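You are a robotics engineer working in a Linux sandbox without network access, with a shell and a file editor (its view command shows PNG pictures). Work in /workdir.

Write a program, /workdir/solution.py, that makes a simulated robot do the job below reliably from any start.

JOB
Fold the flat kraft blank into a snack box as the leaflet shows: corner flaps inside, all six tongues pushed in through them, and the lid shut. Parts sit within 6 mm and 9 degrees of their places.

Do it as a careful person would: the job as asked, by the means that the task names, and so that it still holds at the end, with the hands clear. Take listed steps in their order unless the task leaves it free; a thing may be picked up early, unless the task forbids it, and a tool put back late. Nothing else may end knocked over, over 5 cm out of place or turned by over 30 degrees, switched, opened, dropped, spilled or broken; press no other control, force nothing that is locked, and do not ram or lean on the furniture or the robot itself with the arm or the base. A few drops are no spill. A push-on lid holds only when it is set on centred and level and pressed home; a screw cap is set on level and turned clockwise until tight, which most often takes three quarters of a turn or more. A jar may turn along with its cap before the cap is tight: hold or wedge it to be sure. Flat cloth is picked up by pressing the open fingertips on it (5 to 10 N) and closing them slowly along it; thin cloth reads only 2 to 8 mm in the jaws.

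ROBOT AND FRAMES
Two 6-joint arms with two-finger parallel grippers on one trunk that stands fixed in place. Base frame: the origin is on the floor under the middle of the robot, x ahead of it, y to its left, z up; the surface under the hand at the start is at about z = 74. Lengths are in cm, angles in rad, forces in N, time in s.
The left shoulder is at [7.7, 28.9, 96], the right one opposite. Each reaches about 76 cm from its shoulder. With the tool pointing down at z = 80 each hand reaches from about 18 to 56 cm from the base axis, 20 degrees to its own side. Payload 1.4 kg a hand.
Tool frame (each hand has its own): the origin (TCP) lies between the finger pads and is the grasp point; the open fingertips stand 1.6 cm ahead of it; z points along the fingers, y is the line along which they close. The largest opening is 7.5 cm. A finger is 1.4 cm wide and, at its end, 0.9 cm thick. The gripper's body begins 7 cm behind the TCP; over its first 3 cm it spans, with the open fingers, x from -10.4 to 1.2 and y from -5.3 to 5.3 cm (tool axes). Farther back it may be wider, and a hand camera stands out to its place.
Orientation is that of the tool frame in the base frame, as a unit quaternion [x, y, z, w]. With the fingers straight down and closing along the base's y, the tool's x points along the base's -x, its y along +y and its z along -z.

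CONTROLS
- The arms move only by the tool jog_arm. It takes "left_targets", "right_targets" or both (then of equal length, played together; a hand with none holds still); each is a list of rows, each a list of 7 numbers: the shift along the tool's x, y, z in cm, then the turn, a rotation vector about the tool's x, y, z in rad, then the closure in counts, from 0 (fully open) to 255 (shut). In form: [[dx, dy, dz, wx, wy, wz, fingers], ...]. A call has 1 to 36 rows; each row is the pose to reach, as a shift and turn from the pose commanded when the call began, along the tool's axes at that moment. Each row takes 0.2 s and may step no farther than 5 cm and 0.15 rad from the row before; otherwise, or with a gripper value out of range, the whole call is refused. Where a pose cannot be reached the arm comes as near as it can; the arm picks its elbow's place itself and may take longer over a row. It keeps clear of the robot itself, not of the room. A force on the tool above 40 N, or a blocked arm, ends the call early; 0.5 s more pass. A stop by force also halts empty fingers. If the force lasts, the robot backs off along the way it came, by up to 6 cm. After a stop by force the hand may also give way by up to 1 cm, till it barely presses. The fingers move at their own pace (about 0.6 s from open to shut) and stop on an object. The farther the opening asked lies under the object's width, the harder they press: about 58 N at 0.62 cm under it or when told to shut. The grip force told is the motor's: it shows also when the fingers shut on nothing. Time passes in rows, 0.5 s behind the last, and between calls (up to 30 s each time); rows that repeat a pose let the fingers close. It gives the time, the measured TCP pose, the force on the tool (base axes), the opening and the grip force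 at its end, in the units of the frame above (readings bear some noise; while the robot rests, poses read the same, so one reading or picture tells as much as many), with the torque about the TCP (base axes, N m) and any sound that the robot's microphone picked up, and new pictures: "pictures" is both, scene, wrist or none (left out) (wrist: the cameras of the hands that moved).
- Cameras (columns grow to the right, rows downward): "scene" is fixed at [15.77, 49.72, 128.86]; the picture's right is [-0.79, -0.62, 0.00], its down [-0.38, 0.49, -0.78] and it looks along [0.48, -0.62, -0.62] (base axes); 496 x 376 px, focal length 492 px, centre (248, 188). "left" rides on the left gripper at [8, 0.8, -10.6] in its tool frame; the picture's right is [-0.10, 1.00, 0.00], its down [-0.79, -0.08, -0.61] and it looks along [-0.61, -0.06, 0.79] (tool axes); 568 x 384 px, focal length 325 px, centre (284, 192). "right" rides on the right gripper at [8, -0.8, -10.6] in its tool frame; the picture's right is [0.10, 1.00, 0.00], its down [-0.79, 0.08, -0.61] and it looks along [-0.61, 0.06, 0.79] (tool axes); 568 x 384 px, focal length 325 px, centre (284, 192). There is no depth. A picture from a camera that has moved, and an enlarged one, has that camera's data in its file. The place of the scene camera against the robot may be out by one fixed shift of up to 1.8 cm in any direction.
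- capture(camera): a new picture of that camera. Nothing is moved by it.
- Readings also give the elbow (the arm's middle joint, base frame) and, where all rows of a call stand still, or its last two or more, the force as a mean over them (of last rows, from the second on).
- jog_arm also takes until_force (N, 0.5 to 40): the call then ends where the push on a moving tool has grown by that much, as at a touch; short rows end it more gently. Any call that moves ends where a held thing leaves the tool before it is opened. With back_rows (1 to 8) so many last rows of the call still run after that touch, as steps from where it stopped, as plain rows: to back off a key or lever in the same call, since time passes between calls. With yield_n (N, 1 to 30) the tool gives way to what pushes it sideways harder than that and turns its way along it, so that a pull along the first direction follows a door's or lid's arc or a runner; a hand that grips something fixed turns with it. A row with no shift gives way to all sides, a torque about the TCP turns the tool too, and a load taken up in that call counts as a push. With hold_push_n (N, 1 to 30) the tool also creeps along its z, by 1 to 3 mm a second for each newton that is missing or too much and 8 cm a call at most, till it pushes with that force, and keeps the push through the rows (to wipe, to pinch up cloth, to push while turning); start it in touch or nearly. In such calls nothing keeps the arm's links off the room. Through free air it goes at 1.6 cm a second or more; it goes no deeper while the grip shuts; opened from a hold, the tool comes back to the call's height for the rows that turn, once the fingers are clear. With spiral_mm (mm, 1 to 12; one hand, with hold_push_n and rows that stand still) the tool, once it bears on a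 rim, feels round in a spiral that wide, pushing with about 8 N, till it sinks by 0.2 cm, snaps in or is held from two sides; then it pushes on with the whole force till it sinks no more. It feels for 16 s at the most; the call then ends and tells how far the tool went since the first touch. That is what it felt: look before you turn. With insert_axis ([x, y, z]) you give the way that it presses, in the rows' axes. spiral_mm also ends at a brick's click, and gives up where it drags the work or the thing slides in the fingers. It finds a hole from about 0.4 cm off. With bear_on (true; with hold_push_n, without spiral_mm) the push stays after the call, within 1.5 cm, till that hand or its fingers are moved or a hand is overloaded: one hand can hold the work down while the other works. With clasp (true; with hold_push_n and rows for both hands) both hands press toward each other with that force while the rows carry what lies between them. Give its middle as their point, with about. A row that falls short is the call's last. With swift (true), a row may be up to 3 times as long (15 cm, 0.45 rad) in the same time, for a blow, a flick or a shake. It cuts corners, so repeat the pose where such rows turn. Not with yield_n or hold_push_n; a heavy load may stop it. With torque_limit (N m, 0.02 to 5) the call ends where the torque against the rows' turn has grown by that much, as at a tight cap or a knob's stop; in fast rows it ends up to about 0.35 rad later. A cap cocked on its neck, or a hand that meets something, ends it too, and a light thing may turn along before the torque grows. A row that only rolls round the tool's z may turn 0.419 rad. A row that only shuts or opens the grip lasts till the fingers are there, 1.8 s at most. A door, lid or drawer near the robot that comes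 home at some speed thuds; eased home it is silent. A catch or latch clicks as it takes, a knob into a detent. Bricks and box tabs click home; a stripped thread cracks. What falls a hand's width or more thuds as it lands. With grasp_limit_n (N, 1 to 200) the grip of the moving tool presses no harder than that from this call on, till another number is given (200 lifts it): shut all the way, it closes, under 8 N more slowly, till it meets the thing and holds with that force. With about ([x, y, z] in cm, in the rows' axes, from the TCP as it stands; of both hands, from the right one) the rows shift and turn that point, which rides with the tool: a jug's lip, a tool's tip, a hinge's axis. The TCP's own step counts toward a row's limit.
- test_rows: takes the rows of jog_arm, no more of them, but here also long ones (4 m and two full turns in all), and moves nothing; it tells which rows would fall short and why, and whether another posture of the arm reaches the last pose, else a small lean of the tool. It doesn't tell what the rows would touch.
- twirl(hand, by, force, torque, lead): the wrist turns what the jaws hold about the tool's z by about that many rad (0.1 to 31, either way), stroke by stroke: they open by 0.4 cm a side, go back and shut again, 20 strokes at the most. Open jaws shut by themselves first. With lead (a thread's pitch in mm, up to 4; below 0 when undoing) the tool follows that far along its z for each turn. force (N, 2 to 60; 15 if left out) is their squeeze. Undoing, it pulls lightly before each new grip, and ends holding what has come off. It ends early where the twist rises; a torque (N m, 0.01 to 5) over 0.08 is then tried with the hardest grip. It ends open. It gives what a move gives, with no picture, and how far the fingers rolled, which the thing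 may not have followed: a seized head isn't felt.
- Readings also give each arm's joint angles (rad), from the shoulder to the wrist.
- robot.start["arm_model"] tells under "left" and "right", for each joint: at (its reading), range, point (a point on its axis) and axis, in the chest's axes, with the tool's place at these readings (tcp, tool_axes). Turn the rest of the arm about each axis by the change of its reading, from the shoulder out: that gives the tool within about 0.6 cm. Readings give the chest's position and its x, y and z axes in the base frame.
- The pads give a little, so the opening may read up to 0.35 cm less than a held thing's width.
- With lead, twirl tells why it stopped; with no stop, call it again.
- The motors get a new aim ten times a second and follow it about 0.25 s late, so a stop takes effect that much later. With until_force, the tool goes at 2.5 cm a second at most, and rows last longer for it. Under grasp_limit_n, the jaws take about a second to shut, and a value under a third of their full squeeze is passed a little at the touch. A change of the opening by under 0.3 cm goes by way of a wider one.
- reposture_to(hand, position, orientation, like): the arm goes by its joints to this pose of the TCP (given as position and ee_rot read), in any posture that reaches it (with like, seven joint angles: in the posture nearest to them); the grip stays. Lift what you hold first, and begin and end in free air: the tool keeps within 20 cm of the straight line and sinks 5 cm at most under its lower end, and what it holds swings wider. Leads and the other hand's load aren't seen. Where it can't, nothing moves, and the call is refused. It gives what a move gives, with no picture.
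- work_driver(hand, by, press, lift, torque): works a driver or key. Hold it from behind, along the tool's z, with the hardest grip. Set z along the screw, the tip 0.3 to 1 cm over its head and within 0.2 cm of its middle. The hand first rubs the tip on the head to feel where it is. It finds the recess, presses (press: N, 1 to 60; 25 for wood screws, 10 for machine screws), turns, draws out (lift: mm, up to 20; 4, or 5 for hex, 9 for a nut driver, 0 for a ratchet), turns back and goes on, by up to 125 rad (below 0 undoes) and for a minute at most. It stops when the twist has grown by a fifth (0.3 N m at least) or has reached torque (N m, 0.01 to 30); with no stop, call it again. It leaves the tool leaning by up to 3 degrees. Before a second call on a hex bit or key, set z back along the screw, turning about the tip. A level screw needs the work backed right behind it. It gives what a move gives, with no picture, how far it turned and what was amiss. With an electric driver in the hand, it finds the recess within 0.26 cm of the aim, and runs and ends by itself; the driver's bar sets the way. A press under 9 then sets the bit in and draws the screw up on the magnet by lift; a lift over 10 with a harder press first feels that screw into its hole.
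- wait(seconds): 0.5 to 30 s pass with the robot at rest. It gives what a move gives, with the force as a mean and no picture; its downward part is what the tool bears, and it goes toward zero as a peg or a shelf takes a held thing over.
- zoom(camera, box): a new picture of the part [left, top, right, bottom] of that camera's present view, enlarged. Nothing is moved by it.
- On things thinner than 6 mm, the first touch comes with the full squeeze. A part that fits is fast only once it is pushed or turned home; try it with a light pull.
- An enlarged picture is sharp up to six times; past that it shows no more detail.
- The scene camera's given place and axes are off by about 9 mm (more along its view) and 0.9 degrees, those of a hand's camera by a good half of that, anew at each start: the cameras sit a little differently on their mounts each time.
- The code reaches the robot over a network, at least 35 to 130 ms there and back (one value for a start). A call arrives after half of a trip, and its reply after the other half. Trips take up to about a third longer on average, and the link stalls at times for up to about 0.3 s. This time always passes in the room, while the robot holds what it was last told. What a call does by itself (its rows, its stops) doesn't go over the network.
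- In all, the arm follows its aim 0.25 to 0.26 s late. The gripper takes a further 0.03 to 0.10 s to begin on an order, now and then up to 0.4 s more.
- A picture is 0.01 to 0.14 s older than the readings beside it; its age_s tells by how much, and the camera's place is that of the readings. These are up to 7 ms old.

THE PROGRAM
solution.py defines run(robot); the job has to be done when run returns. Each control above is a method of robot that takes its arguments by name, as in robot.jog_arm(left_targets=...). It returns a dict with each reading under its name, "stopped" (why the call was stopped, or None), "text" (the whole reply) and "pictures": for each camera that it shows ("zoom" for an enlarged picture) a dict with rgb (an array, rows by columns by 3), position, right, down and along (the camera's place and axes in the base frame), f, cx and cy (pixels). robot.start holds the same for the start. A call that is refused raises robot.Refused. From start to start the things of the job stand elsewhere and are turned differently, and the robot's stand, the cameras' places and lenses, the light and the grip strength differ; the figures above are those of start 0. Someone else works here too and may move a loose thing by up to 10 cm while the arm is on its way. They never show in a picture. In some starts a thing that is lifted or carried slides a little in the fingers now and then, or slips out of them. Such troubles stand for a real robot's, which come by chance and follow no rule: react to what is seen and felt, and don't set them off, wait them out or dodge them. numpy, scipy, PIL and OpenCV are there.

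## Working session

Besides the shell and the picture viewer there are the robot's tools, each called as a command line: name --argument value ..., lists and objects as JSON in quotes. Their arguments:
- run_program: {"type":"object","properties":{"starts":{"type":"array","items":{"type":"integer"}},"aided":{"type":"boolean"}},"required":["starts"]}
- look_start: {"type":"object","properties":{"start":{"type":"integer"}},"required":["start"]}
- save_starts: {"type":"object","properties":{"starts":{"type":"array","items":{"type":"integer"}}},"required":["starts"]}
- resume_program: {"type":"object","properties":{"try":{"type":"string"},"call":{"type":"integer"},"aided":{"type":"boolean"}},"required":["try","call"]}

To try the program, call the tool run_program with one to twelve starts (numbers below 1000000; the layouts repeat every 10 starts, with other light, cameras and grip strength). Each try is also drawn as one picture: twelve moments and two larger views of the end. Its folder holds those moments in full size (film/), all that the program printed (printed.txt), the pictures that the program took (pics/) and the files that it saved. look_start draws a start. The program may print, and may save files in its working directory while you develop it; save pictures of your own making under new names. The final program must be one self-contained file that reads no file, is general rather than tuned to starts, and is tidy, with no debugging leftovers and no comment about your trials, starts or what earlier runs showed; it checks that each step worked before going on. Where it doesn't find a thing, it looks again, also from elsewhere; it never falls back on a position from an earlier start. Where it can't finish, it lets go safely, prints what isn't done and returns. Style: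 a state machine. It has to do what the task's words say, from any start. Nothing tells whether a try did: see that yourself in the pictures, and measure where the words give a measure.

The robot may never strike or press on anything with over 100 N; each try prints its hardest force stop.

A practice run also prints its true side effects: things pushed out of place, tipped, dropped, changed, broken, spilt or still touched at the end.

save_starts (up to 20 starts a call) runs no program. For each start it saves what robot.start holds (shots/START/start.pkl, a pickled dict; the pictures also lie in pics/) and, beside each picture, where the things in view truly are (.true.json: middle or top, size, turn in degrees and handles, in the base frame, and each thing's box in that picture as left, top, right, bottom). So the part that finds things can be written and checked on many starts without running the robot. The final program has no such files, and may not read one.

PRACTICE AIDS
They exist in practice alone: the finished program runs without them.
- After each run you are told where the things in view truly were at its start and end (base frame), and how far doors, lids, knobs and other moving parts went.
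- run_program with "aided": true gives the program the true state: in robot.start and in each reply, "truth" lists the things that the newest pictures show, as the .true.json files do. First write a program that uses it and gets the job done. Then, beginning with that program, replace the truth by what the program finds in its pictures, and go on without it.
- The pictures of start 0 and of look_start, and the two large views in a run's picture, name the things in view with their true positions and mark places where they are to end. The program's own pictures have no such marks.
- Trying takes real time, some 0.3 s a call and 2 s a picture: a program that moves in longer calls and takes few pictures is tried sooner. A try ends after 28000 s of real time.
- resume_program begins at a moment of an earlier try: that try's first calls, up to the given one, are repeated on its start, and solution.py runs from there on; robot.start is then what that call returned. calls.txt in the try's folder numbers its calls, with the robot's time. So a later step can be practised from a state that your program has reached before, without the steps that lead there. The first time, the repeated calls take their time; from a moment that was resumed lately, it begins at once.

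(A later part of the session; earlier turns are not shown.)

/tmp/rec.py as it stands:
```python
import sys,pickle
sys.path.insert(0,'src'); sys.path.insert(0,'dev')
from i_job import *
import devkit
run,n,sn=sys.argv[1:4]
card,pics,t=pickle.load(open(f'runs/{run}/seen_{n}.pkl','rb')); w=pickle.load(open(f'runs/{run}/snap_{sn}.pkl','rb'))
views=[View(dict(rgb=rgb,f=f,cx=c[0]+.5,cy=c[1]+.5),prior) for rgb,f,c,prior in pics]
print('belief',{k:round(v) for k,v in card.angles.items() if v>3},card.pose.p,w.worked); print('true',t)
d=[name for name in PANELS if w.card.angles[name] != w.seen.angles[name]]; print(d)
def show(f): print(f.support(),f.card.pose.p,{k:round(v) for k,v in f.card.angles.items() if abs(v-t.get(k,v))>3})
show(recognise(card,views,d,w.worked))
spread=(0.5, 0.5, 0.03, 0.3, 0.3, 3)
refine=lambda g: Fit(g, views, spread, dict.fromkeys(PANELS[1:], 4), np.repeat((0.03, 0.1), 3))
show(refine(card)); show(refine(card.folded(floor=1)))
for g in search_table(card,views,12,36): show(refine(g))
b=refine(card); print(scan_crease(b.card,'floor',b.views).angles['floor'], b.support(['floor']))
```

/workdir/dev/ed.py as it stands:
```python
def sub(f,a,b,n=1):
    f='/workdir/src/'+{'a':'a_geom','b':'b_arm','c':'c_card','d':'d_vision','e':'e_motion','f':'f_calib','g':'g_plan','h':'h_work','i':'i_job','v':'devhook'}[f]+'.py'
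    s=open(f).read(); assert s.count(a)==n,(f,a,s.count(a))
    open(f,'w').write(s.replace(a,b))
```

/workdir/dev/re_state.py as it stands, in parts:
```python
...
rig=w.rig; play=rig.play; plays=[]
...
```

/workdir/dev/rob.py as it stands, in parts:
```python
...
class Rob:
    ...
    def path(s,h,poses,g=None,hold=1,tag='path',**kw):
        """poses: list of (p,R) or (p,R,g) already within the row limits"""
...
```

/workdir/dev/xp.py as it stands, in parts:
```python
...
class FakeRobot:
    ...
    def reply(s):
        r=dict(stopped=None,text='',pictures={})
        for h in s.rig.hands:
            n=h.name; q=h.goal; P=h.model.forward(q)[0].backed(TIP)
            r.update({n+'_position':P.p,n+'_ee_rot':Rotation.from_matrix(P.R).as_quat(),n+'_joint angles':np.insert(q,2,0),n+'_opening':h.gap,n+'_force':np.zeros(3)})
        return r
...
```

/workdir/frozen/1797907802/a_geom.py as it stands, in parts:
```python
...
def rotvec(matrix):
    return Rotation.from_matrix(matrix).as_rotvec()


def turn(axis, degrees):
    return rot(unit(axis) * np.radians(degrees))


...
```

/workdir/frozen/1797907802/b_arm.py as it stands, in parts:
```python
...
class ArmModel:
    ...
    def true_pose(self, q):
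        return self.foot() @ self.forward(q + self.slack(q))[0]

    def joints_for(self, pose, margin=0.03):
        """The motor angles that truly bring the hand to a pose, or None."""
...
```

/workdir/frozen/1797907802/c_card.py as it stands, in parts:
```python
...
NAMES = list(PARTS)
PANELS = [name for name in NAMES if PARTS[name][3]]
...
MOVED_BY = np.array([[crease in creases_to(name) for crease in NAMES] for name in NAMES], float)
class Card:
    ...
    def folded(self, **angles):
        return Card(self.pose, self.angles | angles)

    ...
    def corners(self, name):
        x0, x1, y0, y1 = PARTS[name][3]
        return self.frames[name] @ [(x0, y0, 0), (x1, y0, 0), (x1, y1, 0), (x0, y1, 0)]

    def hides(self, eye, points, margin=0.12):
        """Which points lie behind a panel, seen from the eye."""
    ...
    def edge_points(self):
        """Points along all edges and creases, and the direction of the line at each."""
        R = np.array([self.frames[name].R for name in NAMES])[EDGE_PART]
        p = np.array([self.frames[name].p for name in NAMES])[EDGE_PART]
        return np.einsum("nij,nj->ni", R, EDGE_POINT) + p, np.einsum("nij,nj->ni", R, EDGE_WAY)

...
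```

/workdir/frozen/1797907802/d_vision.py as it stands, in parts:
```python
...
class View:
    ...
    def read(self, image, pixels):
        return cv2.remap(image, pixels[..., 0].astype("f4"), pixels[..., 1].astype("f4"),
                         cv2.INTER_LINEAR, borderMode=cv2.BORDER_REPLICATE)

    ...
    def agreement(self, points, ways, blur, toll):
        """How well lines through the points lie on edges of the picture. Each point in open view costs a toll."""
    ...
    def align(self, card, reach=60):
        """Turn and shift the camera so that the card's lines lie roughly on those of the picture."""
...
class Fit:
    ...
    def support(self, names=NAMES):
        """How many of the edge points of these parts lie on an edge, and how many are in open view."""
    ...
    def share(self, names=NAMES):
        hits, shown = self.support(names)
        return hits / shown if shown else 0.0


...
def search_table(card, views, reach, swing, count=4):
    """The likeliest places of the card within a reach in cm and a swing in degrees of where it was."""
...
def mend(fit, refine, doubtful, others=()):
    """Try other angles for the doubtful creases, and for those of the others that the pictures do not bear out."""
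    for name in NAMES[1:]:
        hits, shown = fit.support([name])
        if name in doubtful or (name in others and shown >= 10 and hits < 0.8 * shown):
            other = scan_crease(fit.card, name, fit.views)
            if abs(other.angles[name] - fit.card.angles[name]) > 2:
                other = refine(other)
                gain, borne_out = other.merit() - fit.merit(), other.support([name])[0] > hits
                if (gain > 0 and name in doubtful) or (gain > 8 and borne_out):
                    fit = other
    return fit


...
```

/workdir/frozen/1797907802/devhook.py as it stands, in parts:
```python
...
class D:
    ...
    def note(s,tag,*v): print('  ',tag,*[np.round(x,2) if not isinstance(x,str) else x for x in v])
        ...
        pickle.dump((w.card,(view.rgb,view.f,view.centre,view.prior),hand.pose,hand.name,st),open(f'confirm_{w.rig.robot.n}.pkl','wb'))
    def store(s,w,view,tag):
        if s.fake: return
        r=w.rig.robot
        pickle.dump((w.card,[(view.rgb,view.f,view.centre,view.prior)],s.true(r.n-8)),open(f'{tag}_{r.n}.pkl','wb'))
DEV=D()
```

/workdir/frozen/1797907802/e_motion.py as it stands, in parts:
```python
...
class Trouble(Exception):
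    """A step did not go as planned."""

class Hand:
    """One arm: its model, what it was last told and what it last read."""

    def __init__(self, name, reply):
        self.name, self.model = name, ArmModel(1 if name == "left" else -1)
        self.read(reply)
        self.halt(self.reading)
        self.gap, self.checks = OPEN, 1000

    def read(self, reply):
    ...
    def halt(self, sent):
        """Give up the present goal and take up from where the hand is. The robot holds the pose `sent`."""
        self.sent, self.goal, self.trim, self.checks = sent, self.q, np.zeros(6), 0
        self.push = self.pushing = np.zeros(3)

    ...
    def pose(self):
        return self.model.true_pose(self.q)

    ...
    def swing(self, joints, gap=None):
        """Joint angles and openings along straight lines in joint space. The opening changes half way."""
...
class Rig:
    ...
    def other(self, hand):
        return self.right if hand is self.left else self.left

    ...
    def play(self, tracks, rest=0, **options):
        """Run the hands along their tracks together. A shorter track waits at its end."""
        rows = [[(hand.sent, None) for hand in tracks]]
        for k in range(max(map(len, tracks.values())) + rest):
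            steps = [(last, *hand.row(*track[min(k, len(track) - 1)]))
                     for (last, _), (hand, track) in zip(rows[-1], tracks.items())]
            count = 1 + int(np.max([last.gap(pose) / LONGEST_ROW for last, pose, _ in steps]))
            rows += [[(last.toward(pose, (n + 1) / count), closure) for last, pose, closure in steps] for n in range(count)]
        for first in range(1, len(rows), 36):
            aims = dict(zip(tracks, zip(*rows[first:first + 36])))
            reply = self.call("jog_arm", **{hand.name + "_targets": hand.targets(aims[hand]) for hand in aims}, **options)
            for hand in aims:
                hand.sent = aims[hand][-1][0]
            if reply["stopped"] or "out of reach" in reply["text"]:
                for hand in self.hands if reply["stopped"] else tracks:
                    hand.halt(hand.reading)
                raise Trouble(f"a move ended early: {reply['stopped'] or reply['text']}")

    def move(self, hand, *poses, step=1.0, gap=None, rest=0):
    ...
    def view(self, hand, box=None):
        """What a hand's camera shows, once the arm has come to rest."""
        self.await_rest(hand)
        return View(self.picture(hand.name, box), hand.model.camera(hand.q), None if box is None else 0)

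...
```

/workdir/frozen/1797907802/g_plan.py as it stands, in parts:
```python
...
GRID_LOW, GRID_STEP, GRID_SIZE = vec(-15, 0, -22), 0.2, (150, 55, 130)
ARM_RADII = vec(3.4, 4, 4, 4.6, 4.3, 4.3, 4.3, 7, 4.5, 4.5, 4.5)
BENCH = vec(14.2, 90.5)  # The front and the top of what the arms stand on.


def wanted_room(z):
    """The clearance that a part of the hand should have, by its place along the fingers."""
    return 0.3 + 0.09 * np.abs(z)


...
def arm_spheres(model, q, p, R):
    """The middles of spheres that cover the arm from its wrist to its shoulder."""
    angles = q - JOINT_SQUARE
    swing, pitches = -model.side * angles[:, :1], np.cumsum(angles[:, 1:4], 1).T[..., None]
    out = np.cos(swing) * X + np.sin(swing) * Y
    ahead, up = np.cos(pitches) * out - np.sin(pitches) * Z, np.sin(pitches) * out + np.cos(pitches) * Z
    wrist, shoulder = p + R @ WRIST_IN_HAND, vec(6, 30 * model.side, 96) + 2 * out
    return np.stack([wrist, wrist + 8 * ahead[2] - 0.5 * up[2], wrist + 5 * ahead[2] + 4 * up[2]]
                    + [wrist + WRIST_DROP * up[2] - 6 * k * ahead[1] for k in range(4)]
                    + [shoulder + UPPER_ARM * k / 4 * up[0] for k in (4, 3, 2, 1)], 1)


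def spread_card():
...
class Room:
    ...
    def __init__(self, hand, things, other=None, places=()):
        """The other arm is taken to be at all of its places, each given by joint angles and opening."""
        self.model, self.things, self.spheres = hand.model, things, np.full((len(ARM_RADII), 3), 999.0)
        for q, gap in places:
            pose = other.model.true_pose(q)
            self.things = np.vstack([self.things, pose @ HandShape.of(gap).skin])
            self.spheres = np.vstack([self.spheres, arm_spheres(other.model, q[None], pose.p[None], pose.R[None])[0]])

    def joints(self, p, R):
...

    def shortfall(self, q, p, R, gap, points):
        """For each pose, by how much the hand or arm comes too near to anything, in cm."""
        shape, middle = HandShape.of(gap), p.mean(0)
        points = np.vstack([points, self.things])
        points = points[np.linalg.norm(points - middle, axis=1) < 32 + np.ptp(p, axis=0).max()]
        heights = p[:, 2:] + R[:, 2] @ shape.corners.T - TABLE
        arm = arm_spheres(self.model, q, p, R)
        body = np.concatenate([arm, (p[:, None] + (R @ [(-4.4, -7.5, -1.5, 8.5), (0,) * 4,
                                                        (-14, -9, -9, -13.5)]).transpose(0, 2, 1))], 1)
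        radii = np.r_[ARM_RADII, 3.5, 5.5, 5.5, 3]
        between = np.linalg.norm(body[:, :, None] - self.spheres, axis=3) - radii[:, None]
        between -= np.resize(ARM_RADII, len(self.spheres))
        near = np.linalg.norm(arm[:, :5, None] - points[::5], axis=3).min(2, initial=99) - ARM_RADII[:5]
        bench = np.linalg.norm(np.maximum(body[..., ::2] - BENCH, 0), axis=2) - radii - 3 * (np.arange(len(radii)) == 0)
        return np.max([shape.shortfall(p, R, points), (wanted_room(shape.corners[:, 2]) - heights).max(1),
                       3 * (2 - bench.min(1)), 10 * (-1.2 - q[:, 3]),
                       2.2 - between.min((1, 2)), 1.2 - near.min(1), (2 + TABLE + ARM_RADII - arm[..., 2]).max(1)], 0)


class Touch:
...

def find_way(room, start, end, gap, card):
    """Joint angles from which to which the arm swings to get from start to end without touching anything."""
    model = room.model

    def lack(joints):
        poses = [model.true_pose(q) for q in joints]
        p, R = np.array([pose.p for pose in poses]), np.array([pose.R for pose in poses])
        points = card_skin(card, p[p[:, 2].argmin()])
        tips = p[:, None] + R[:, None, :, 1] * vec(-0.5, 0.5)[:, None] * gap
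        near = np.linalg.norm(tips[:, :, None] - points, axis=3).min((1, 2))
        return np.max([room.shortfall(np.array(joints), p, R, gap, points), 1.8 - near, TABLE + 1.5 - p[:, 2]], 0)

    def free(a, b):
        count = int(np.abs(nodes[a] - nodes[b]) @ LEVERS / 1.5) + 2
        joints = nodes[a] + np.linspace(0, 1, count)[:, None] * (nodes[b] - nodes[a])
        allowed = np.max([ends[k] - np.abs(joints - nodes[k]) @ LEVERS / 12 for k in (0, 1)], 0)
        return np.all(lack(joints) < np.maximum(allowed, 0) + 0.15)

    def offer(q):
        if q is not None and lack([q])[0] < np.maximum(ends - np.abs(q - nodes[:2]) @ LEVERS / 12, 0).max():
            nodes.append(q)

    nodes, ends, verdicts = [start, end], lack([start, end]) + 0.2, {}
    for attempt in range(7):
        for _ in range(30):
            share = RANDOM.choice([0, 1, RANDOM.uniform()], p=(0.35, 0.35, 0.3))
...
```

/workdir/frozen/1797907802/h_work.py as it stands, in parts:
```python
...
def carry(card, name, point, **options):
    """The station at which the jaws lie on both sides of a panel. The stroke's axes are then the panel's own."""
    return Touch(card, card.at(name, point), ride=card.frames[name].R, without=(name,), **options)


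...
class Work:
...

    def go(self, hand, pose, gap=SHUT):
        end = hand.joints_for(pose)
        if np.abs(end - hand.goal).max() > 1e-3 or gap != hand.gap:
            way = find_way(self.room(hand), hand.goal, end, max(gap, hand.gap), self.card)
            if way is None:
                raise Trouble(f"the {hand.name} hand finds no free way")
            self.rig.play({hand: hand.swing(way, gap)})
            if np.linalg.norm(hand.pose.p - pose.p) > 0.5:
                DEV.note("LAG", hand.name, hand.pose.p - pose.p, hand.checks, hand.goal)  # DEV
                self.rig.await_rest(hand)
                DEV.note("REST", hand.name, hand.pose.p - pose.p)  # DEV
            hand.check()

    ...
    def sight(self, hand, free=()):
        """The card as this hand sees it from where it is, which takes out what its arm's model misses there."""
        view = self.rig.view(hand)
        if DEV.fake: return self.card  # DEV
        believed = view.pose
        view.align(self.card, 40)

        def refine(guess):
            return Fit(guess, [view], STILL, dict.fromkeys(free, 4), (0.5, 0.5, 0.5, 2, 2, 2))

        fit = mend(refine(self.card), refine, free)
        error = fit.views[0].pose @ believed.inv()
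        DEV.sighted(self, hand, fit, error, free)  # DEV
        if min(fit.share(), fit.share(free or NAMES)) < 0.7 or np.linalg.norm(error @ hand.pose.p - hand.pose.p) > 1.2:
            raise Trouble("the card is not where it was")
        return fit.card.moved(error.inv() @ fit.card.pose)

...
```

View /workdir/runs/088_start136/seen_551.png

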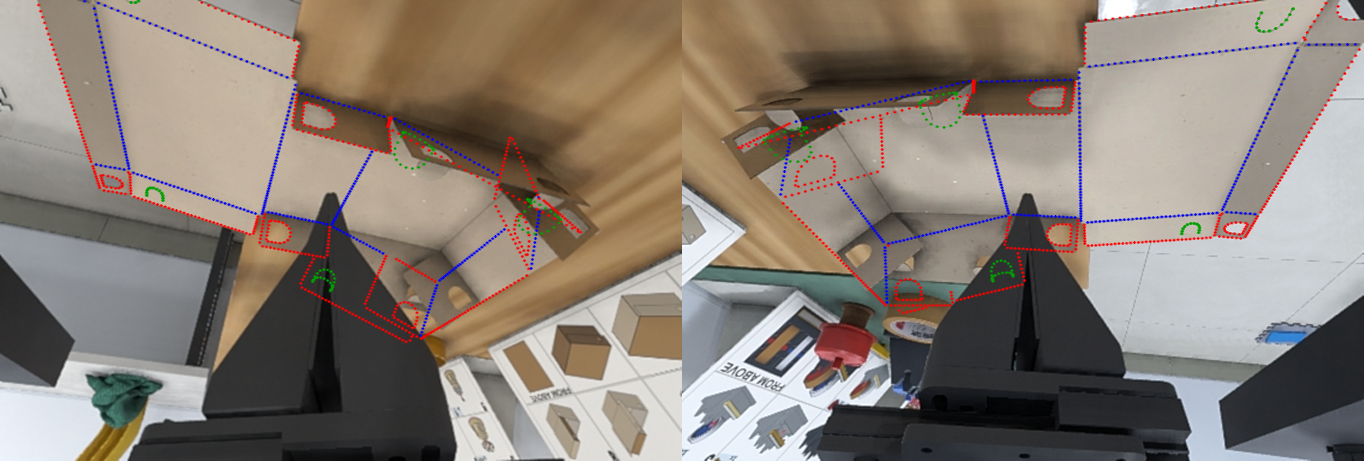

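```bash
cd /workdir && cat >> /tmp/rec.py <<'E'
g=refine(search_table(card,views,12,36)[0]); show(g); print(np.degrees(rotvec(g.card.pose.R@turn(Z,90).T)), np.degrees(rotvec(card.pose.R@turn(Z,90).T)))
mine = MOVED_BY[EDGE_PART, NAMES.index('floor')] > 0
def score(folded):
    points, ways = (item[mine] for item in folded.edge_points())
    shown = [~folded.hides(view.pose.p, points) for view in g.views]
    return sum(view.agreement(points[k], ways[k], 1.5, 0.15) for view, k in zip(g.views, shown))
print([(a,round(float(score(g.card.folded(floor=a))))) for a in range(-6,135,3)])
show(refine(g.card.folded(floor=1)))
show(refine(g.card.folded(**{**card.angles,'floor':1})))
E
python3 /tmp/rec.py 088_start136 551 541 | tail -5
```

```text
(1284, 1727) [48.57 -0.32 73.87] {'floor': 21, 'wallR': 61}
[-0.04  1.31  1.65] [0.06 1.47 1.24]
[(-6, -105), (-3, -99), (0, 45), (3, 30), (6, -75), (9, -108), (12, -106), (15, -87), (18, -93), (21, -66), (24, -94), (27, -78), (30, -77), (33, -77), (36, -86), (39, -76), (42, -66), (45, -70), (48, -67), (51, -65), (54, -49), (57, -49), (60, -57), (63, -49), (66, -45), (69, -36), (72, -43), (75, -41), (78, -45), (81, -49), (84, -48), (87, -50), (90, -43), (93, -36), (96, -45), (99, -38), (102, -43), (105, -53), (108, -50), (111, -41), (114, -38), (117, -48), (120, -56), (123, -58), (126, -60), (129, -52), (132, -57)]
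(1654, 1779) [48.58 -0.31 73.87] {'wallR': 60}
(1691, 1768) [48.58 -0.31 73.87] {}
```

```bash
cd /workdir && grep -n "MOVED_BY\|^NAMES\|^PANELS" src/c_card.py && python3 - <<'E'
import sys; sys.path.insert(0,'dev')
from ed import sub
sub('d','''    """Try other angles for the doubtful creases, and for those of the others that the pictures do not bear out."""
    for name in NAMES[1:]:
        hits, shown = fit.support([name])
''','''    """Try other angles for the doubtful creases, and for those of the others that the pictures do not bear out.

    The floor and the lid have no free edges, and so they are judged by the parts that they carry."""
    for k, name in enumerate(NAMES[1:], 1):
        parts = np.compress(MOVED_BY[:, k], NAMES) if name in ("floor", "lid") else [name]
        hits, shown = fit.support(parts)
''')
sub('d','other.support([name])[0] > hits','other.support(parts)[0] > hits')
sub('h','''        view.align(self.card, 40)
        fit = Fit(self.card, [view], STILL, dict.fromkeys(PANELS[1:], 4), (0.5, 0.5, 0.5, 2, 2, 2))
        hits, shown = fit.support()
        DEV.note("confirm", hand.name, hits, shown, round(fit.share(), 2))  # DEV
        if hits < 0.5 * shown - 10 and self.waver < 2:
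''','''        hits, shown = Fit(self.card, [view], STILL, dict.fromkeys(PANELS[1:], 4), (0.5, 0.5, 0.5, 2, 2, 2)).support()
        DEV.note("confirm", hand.name, hits, shown, round(hits / max(shown, 1), 2))  # DEV
        if hits < 0.72 * shown - 5 and self.waver < 2:
''')
E
python3 /tmp/rec.py 088_start136 551 541 | sed -n 4p; python3 /tmp/rec.py 087_start120 765 750 | sed -n 1,5p;  python3 /tmp/rec.py 087_start120 779 765 | sed -n 4,5p; python3 /tmp/rec.py 088_start136 593 585 | sed -n 4,5p
```

```text
45:NAMES = list(PARTS)
46:PANELS = [name for name in NAMES if PARTS[name][3]]
54:MOVED_BY = np.array([[crease in creases_to(name) for crease in NAMES] for name in NAMES], float)
(1692, 1770) [48.58 -0.31 73.87] {}
belief {'floor': 90, 'front': 88, 'lip': 83, 'wallL': 90, 'frontflapL': 90, 'backflapL': 90, 'skirtL': 90, 'lidflapL': 92, 'fronttongueL': 64, 'backtongueL': 67, 'lidtongueL': 38, 'wallR': 90, 'frontflapR': 94, 'backflapR': 90, 'skirtR': 90, 'lidflapR': 93, 'fronttongueR': 66, 'backtongueR': 69, 'lidtongueR': 38} [46.2   3.35 68.33] {'floor', 'lidflapR', 'skirtR', 'backflapL', 'wallL', 'lip', 'front', 'wallR', 'skirtL', 'lid', 'frontflapL', 'backflapR', 'lidflapL', 'frontflapR'}
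true {'lidtongueL': 41.8, 'lidflapL': 93.3, 'skirtL': 90.8, 'lip': 83.2, 'lid': 36.1, 'backflapL': 89.6, 'backtongueL': 66.1, 'fronttongueL': 65.4, 'skirtR': 90.2, 'wallL': 90.2, 'frontflapL': 89.8, 'front': 88.2, 'backflapR': 90.0, 'backtongueR': 68.1, 'wallR': 90.4, 'fronttongueR': 65.6, 'frontflapR': 90.0, 'floor': 88.2}
[]
(660, 737) [50.47 -2.72 68.24] {'lid': 3, 'lidtongueL': 38}
(438, 924) [46.43  3.36 68.34] {'lid': 1, 'lidtongueL': 38, 'frontflapR': 98, 'backflapR': 93, 'skirtR': 86}
(742, 821) [45.52  0.4  68.22] {'lidtongueL': 38, 'fronttongueR': 66, 'lidtongueR': 38}
(561, 962) [46.19  3.31 68.33] {'front': 85, 'lid': 4, 'lidflapL': 90, 'lidtongueL': 38, 'lidflapR': 90, 'fronttongueR': 66, 'lidtongueR': 38}
(1647, 1695) [48.56 -0.29 73.87] {}
(1241, 1743) [48.55 -0.34 73.87] {'floor': 18, 'wallL': 62, 'wallR': 60}
```

```bash
cd /workdir && sed -n '505,510p' runs/088_start136/calls.txt && python3 - <<'E'
import sys; sys.path.insert(0,'dev')
from ed import sub
sub('g','''ARM_RADII = vec(3.4, 4, 4, 4.6, 4.3, 4.3, 4.3, 7, 4.5, 4.5, 4.5)
''','''ARM_RADII = vec(3.4, 4, 4, 4.6, 4.3, 4.3, 4.3, 7, 4.5, 4.5, 4.5)
HAND_SPHERES = np.array([(-4.4, 0, -14), (-7.5, 0, -9), (-1.5, 0, -9), (8.5, 0, -13.5)])
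RADII, ARM = np.r_[ARM_RADII, 3.5, 5.5, 5.5, 3], len(ARM_RADII)  # The arm's spheres come first, then the hand's.
''')
sub('g','''    """The middles of spheres that cover the arm from its wrist to its shoulder."""
''','''    """The middles of spheres that cover the arm from its wrist to its shoulder, and the hand's body."""
''')
sub('g','''                    + [shoulder + UPPER_ARM * k / 4 * up[0] for k in (4, 3, 2, 1)], 1)
''','''                    + [shoulder + UPPER_ARM * k / 4 * up[0] for k in (4, 3, 2, 1)]
                    + [p + R @ middle for middle in HAND_SPHERES], 1)
''')
sub('g','''        self.model, self.things, self.spheres = hand.model, things, np.full((len(ARM_RADII), 3), 999.0)
''','''        self.model, self.things, self.spheres = hand.model, things, np.full((1, len(RADII), 3), 999.0)
''')
sub('g','''            self.spheres = np.vstack([self.spheres, arm_spheres(other.model, q[None], pose.p[None], pose.R[None])[0]])
''','''            self.spheres = np.vstack([self.spheres, arm_spheres(other.model, q[None], pose.p[None], pose.R[None])])
''')
sub('g','''    def shortfall(self, q, p, R, gap, points):
        """For each pose, by how much the hand or arm comes too near to anything, in cm."""
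''','''    def between(self, body):
        """For each pose, the distances of its spheres from those of the other arm."""
        middles = np.linalg.norm(body[:, :, None, None] - self.spheres, axis=4).min(2)
        return middles - RADII[:, None] - RADII

    def berth(self, q, p, R):
        """For each pose, how near the arms and hands come to each other, but for the hands among themselves."""
        between = self.between(arm_spheres(self.model, q, p, R))
        return np.minimum(between[:, :ARM].min((1, 2)), between[..., :ARM].min((1, 2)))

    def shortfall(self, q, p, R, gap, points):
        """For each pose, by how much the hand or arm comes too near to anything, in cm."""
''')
sub('g','''        arm = arm_spheres(self.model, q, p, R)
        body = np.concatenate([arm, (p[:, None] + (R @ [(-4.4, -7.5, -1.5, 8.5), (0,) * 4,
                                                        (-14, -9, -9, -13.5)]).transpose(0, 2, 1))], 1)
        radii = np.r_[ARM_RADII, 3.5, 5.5, 5.5, 3]
        between = np.linalg.norm(body[:, :, None] - self.spheres, axis=3) - radii[:, None]
        between -= np.resize(ARM_RADII, len(self.spheres))
        near = np.linalg.norm(arm[:, :5, None] - points[::5], axis=3).min(2, initial=99) - ARM_RADII[:5]
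        bench = np.linalg.norm(np.maximum(body[..., ::2] - BENCH, 0), axis=2) - radii - 3 * (np.arange(len(radii)) == 0)
        return np.max([shape.shortfall(p, R, points), (wanted_room(shape.corners[:, 2]) - heights).max(1),
                       3 * (2 - bench.min(1)), 10 * (-1.2 - q[:, 3]),
                       2.2 - between.min((1, 2)), 1.2 - near.min(1), (2 + TABLE + ARM_RADII - arm[..., 2]).max(1)], 0)
''','''        body = arm_spheres(self.model, q, p, R)
        near = np.linalg.norm(body[:, :5, None] - points[::5], axis=3).min(2, initial=99) - RADII[:5]
        bench = np.linalg.norm(np.maximum(body[..., ::2] - BENCH, 0), axis=2) - RADII - 3 * (np.arange(len(RADII)) == 0)
        return np.max([shape.shortfall(p, R, points), (wanted_room(shape.corners[:, 2]) - heights).max(1),
                       3 * (2 - bench.min(1)), 10 * (-1.2 - q[:, 3]), 2.2 - self.between(body)[..., :ARM].min((1, 2)),
                       1.2 - near.min(1), (2 + TABLE + ARM_RADII - body[:, :ARM, 2]).max(1)], 0)
''')
sub('g','''def find_way(room, start, end, gap, card):
    """Joint angles from which to which the arm swings to get from start to end without touching anything."""
''','''def find_way(room, start, end, gap, card, berth, attempts):
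    """Joint angles from which to which the arm swings to get from start to end without touching anything.

    It gives the other arm a berth of so many cm. What the ends lack of that, or of clearance, is allowed near them."""
''')
sub('g','''        return np.max([room.shortfall(np.array(joints), p, R, gap, points), 1.8 - near, TABLE + 1.5 - p[:, 2]], 0)

    def free(a, b):
        count = int(np.abs(nodes[a] - nodes[b]) @ LEVERS / 1.5) + 2
        joints = nodes[a] + np.linspace(0, 1, count)[:, None] * (nodes[b] - nodes[a])
        allowed = np.max([ends[k] - np.abs(joints - nodes[k]) @ LEVERS / 12 for k in (0, 1)], 0)
        return np.all(lack(joints) < np.maximum(allowed, 0) + 0.15)

    def offer(q):
        if q is not None and lack([q])[0] < np.maximum(ends - np.abs(q - nodes[:2]) @ LEVERS / 12, 0).max():
            nodes.append(q)

    nodes, ends, verdicts = [start, end], lack([start, end]) + 0.2, {}
    for attempt in range(7):
''','''        return np.c_[np.max([room.shortfall(joints, p, R, gap, points), 1.8 - near, TABLE + 1.5 - p[:, 2]], 0),
                     berth - room.berth(joints, p, R)]

    def clear(joints, slack):
        allowed = np.max([ends[k] - np.outer(np.abs(joints - nodes[k]) @ LEVERS, (1 / 12, 1 / 8)) for k in (0, 1)], 0)
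        return np.all(lack(joints) < np.maximum(allowed, 0) + slack)

    def free(a, b):
        return clear(np.linspace(nodes[a], nodes[b], int(np.abs(nodes[a] - nodes[b]) @ LEVERS / 1.5) + 2), 0.15)

    def offer(q):
        if q is not None and clear(q[None], 0):
            nodes.append(q)

    nodes, ends, verdicts = [start, end], lack(np.array([start, end])) + 0.2, {}
    for attempt in range(attempts):
''')
sub('h','''    def go(self, hand, pose, gap=SHUT):
        end = hand.joints_for(pose)
        if np.abs(end - hand.goal).max() > 1e-3 or gap != hand.gap:
            way = find_way(self.room(hand), hand.goal, end, max(gap, hand.gap), self.card)
            if way is None:
                raise Trouble(f"the {hand.name} hand finds no free way")
            self.rig.play({hand: hand.swing(way, gap)})
''','''    def go(self, hand, pose, gap=SHUT, detours=2):
        """Bring a hand to a pose through free air. Where the robot's own guard holds it back, it takes another way."""
        end = hand.joints_for(pose)
        if np.abs(end - hand.goal).max() > 1e-3 or gap != hand.gap:
            task = self.room(hand), hand.goal, end, max(gap, hand.gap), self.card
            way = find_way(*task, 4, 3) or find_way(*task, -9, 7)
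            if way is None:
                raise Trouble(f"the {hand.name} hand finds no free way")
            DEV.way(self, hand, task, way)  # DEV
            try:
                self.rig.play({hand: hand.swing(way, gap)})
            except HeldBack:
                if not detours:
                    raise
                return self.go(hand, pose, gap, detours - 1)
''')
sub('e','''class Hand:
''','''class HeldBack(Trouble):
    """The robot stopped an arm short of itself."""


class Hand:
''')
sub('e','''            if reply["stopped"] or "out of reach" in reply["text"]:
                for hand in self.hands if reply["stopped"] else tracks:
                    hand.halt(hand.reading)
                raise Trouble(f"a move ended early: {reply['stopped'] or reply['text']}")
''','''            if reply["stopped"] or "out of reach" in reply["text"]:
                for hand in self.hands if reply["stopped"] else tracks:
                    hand.halt(hand.reading)
                raise Trouble(f"a move was {reply['stopped']}") if reply["stopped"] else HeldBack("a move fell short")
''')
s=open('src/devhook.py').read()
s=s.replace("    def store(s,w,view,tag):","""    ways=None
    def way(s,w,hand,task,way):
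        if s.ways is None: return
        room,start=task[:2]; J=np.vstack([np.linspace(a,b,20) for a,b in zip([start]+way,way)]); P=[hand.model.true_pose(q) for q in J]
        b=room.berth(J,np.array([p.p for p in P]),np.array([p.R for p in P])); s.ways.append((hand.name,round(b[0],1),round(b.min(),1),round(b[-1],1),len(way)))
    def store(s,w,view,tag):""")
open('src/devhook.py','w').write(s)
E
cat dev/re_state.py; grep -n "arm_spheres\|ARM_RADII" src/*.py dev/*.py | grep -v "^src/g_plan" | head
```

```text
505 896.4 s jog_arm
506 898.8 s jog_arm
507 901.4 s jog_arm
508 915.8 s jog_arm
509 917.0 s jog_arm
510 917.8 s jog_arm
"""Dry-run one state from a snapshot.  usage: re_state.py RUN N [statements]"""
import sys,os; sys.path.insert(0,'/workdir/dev'); os.makedirs('/tmp/dry',exist_ok=True); os.chdir('/tmp/dry')
from xp import *
w=pickle.load(open('/workdir/runs/%s/snap_%s.pkl'%tuple(sys.argv[1:3]),'rb')); robot=FakeRobot(); robot.bind(w.rig); w.rig.robot=robot; DEV.rig=w.rig; DEV.fake=True; DEV.shot=lambda *a:None
w.__dict__.setdefault("worked",set()); w.__dict__.setdefault("waver",0); w.__dict__.setdefault("bent",[])
rig=w.rig; play=rig.play; plays=[]
def logged(tracks,*a,**k):
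    plays.append({h.name:(h.goal,[q for q,_ in t]) for h,t in tracks.items()}); return play(tracks,*a,**k)
rig.play=logged
state,part=w.next_state()
exec('\n'.join(sys.argv[3:]) or 'state(part)')
if DEV.shots: sheet(DEV.shots,3)
dev/clearlib.py:15:    P=M[k].forward(q)[0]; s=arm_spheres(M[k],q[None],P.p[None],P.R[None])[0]; sk=P@HandShape.of(gap).skin[::2]
dev/clearlib.py:16:    return np.vstack([sk,s]),np.r_[np.zeros(len(sk)),ARM_RADII]
dev/solution_v1.py:936:ARM_RADII = vec(3.4, 4, 4, 4.6, 4.3, 4.3, 4.3, 7, 4.5, 4.5, 4.5)
dev/solution_v1.py:983:def arm_spheres(model, q, p, R):
dev/solution_v1.py:1025:        self.model, self.things, self.spheres = hand.model, things, np.full((len(ARM_RADII), 3), 999.0)
dev/solution_v1.py:1029:            self.spheres = np.vstack([self.spheres, arm_spheres(other.model, q[None], pose.p[None], pose.R[None])[0]])
dev/solution_v1.py:1041:        arm = arm_spheres(self.model, q, p, R)
dev/solution_v1.py:1044:        radii = np.r_[ARM_RADII, 3.5, 5.5, 5.5, 3]
dev/solution_v1.py:1046:        between -= np.resize(ARM_RADII, len(self.spheres))
dev/solution_v1.py:1047:        near = np.linalg.norm(arm[:, :5, None] - points[::5], axis=3).min(2, initial=99) - ARM_RADII[:5]
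```

```bash
cd /workdir; ls src dev | head -120; wc -l src/*.py; ls runs | tail -20
```

```text
dev:
__pycache__
an_cal.py
an_err.py
an_tip.py
build.py
clear_data.pkl
clear_samples.pkl
clearlib.py
conf.py
cr.py
des.py
devkit.py
dry.py
dry2.py
dry3.py
ed.py
ev_gauge.py
exp_flap.py
exp_hook.py
exp_latch.py
exp_place.py
exp_side.py
fit0.py
fit_clear.py
fit_clear2.py
gen_clear.py
go.py
inside.py
kin.py
lg.sh
lt.py
model.py
mont.py
ops.py
pr.sh
prelude.py
re_seen.py
re_state.py
rob.py
s069.py
scan.py
seen.py
solution_v1.py
src_v2a
st.sh
tl.py
top.py
viz.py
xp.py

src:
__pycache__
a_geom.py
b_arm.py
c_card.py
d_vision.py
devhook.py
e_motion.py
f_calib.py
g_plan.py
h_work.py
i_job.py
    89 src/a_geom.py
   104 src/b_arm.py
   158 src/c_card.py
   265 src/d_vision.py
   103 src/devhook.py
   199 src/e_motion.py
   103 src/f_calib.py
   238 src/g_plan.py
   623 src/h_work.py
   464 src/i_job.py
  2346 total
085_start117
085_start118
085_start119
086_start113
087_start120
087_start121
087_start122
087_start123
087_start124
087_start125
088_start130
088_start131
088_start132
088_start133
088_start134
088_start135
088_start136
088_start137
088_start138
088_start139
```

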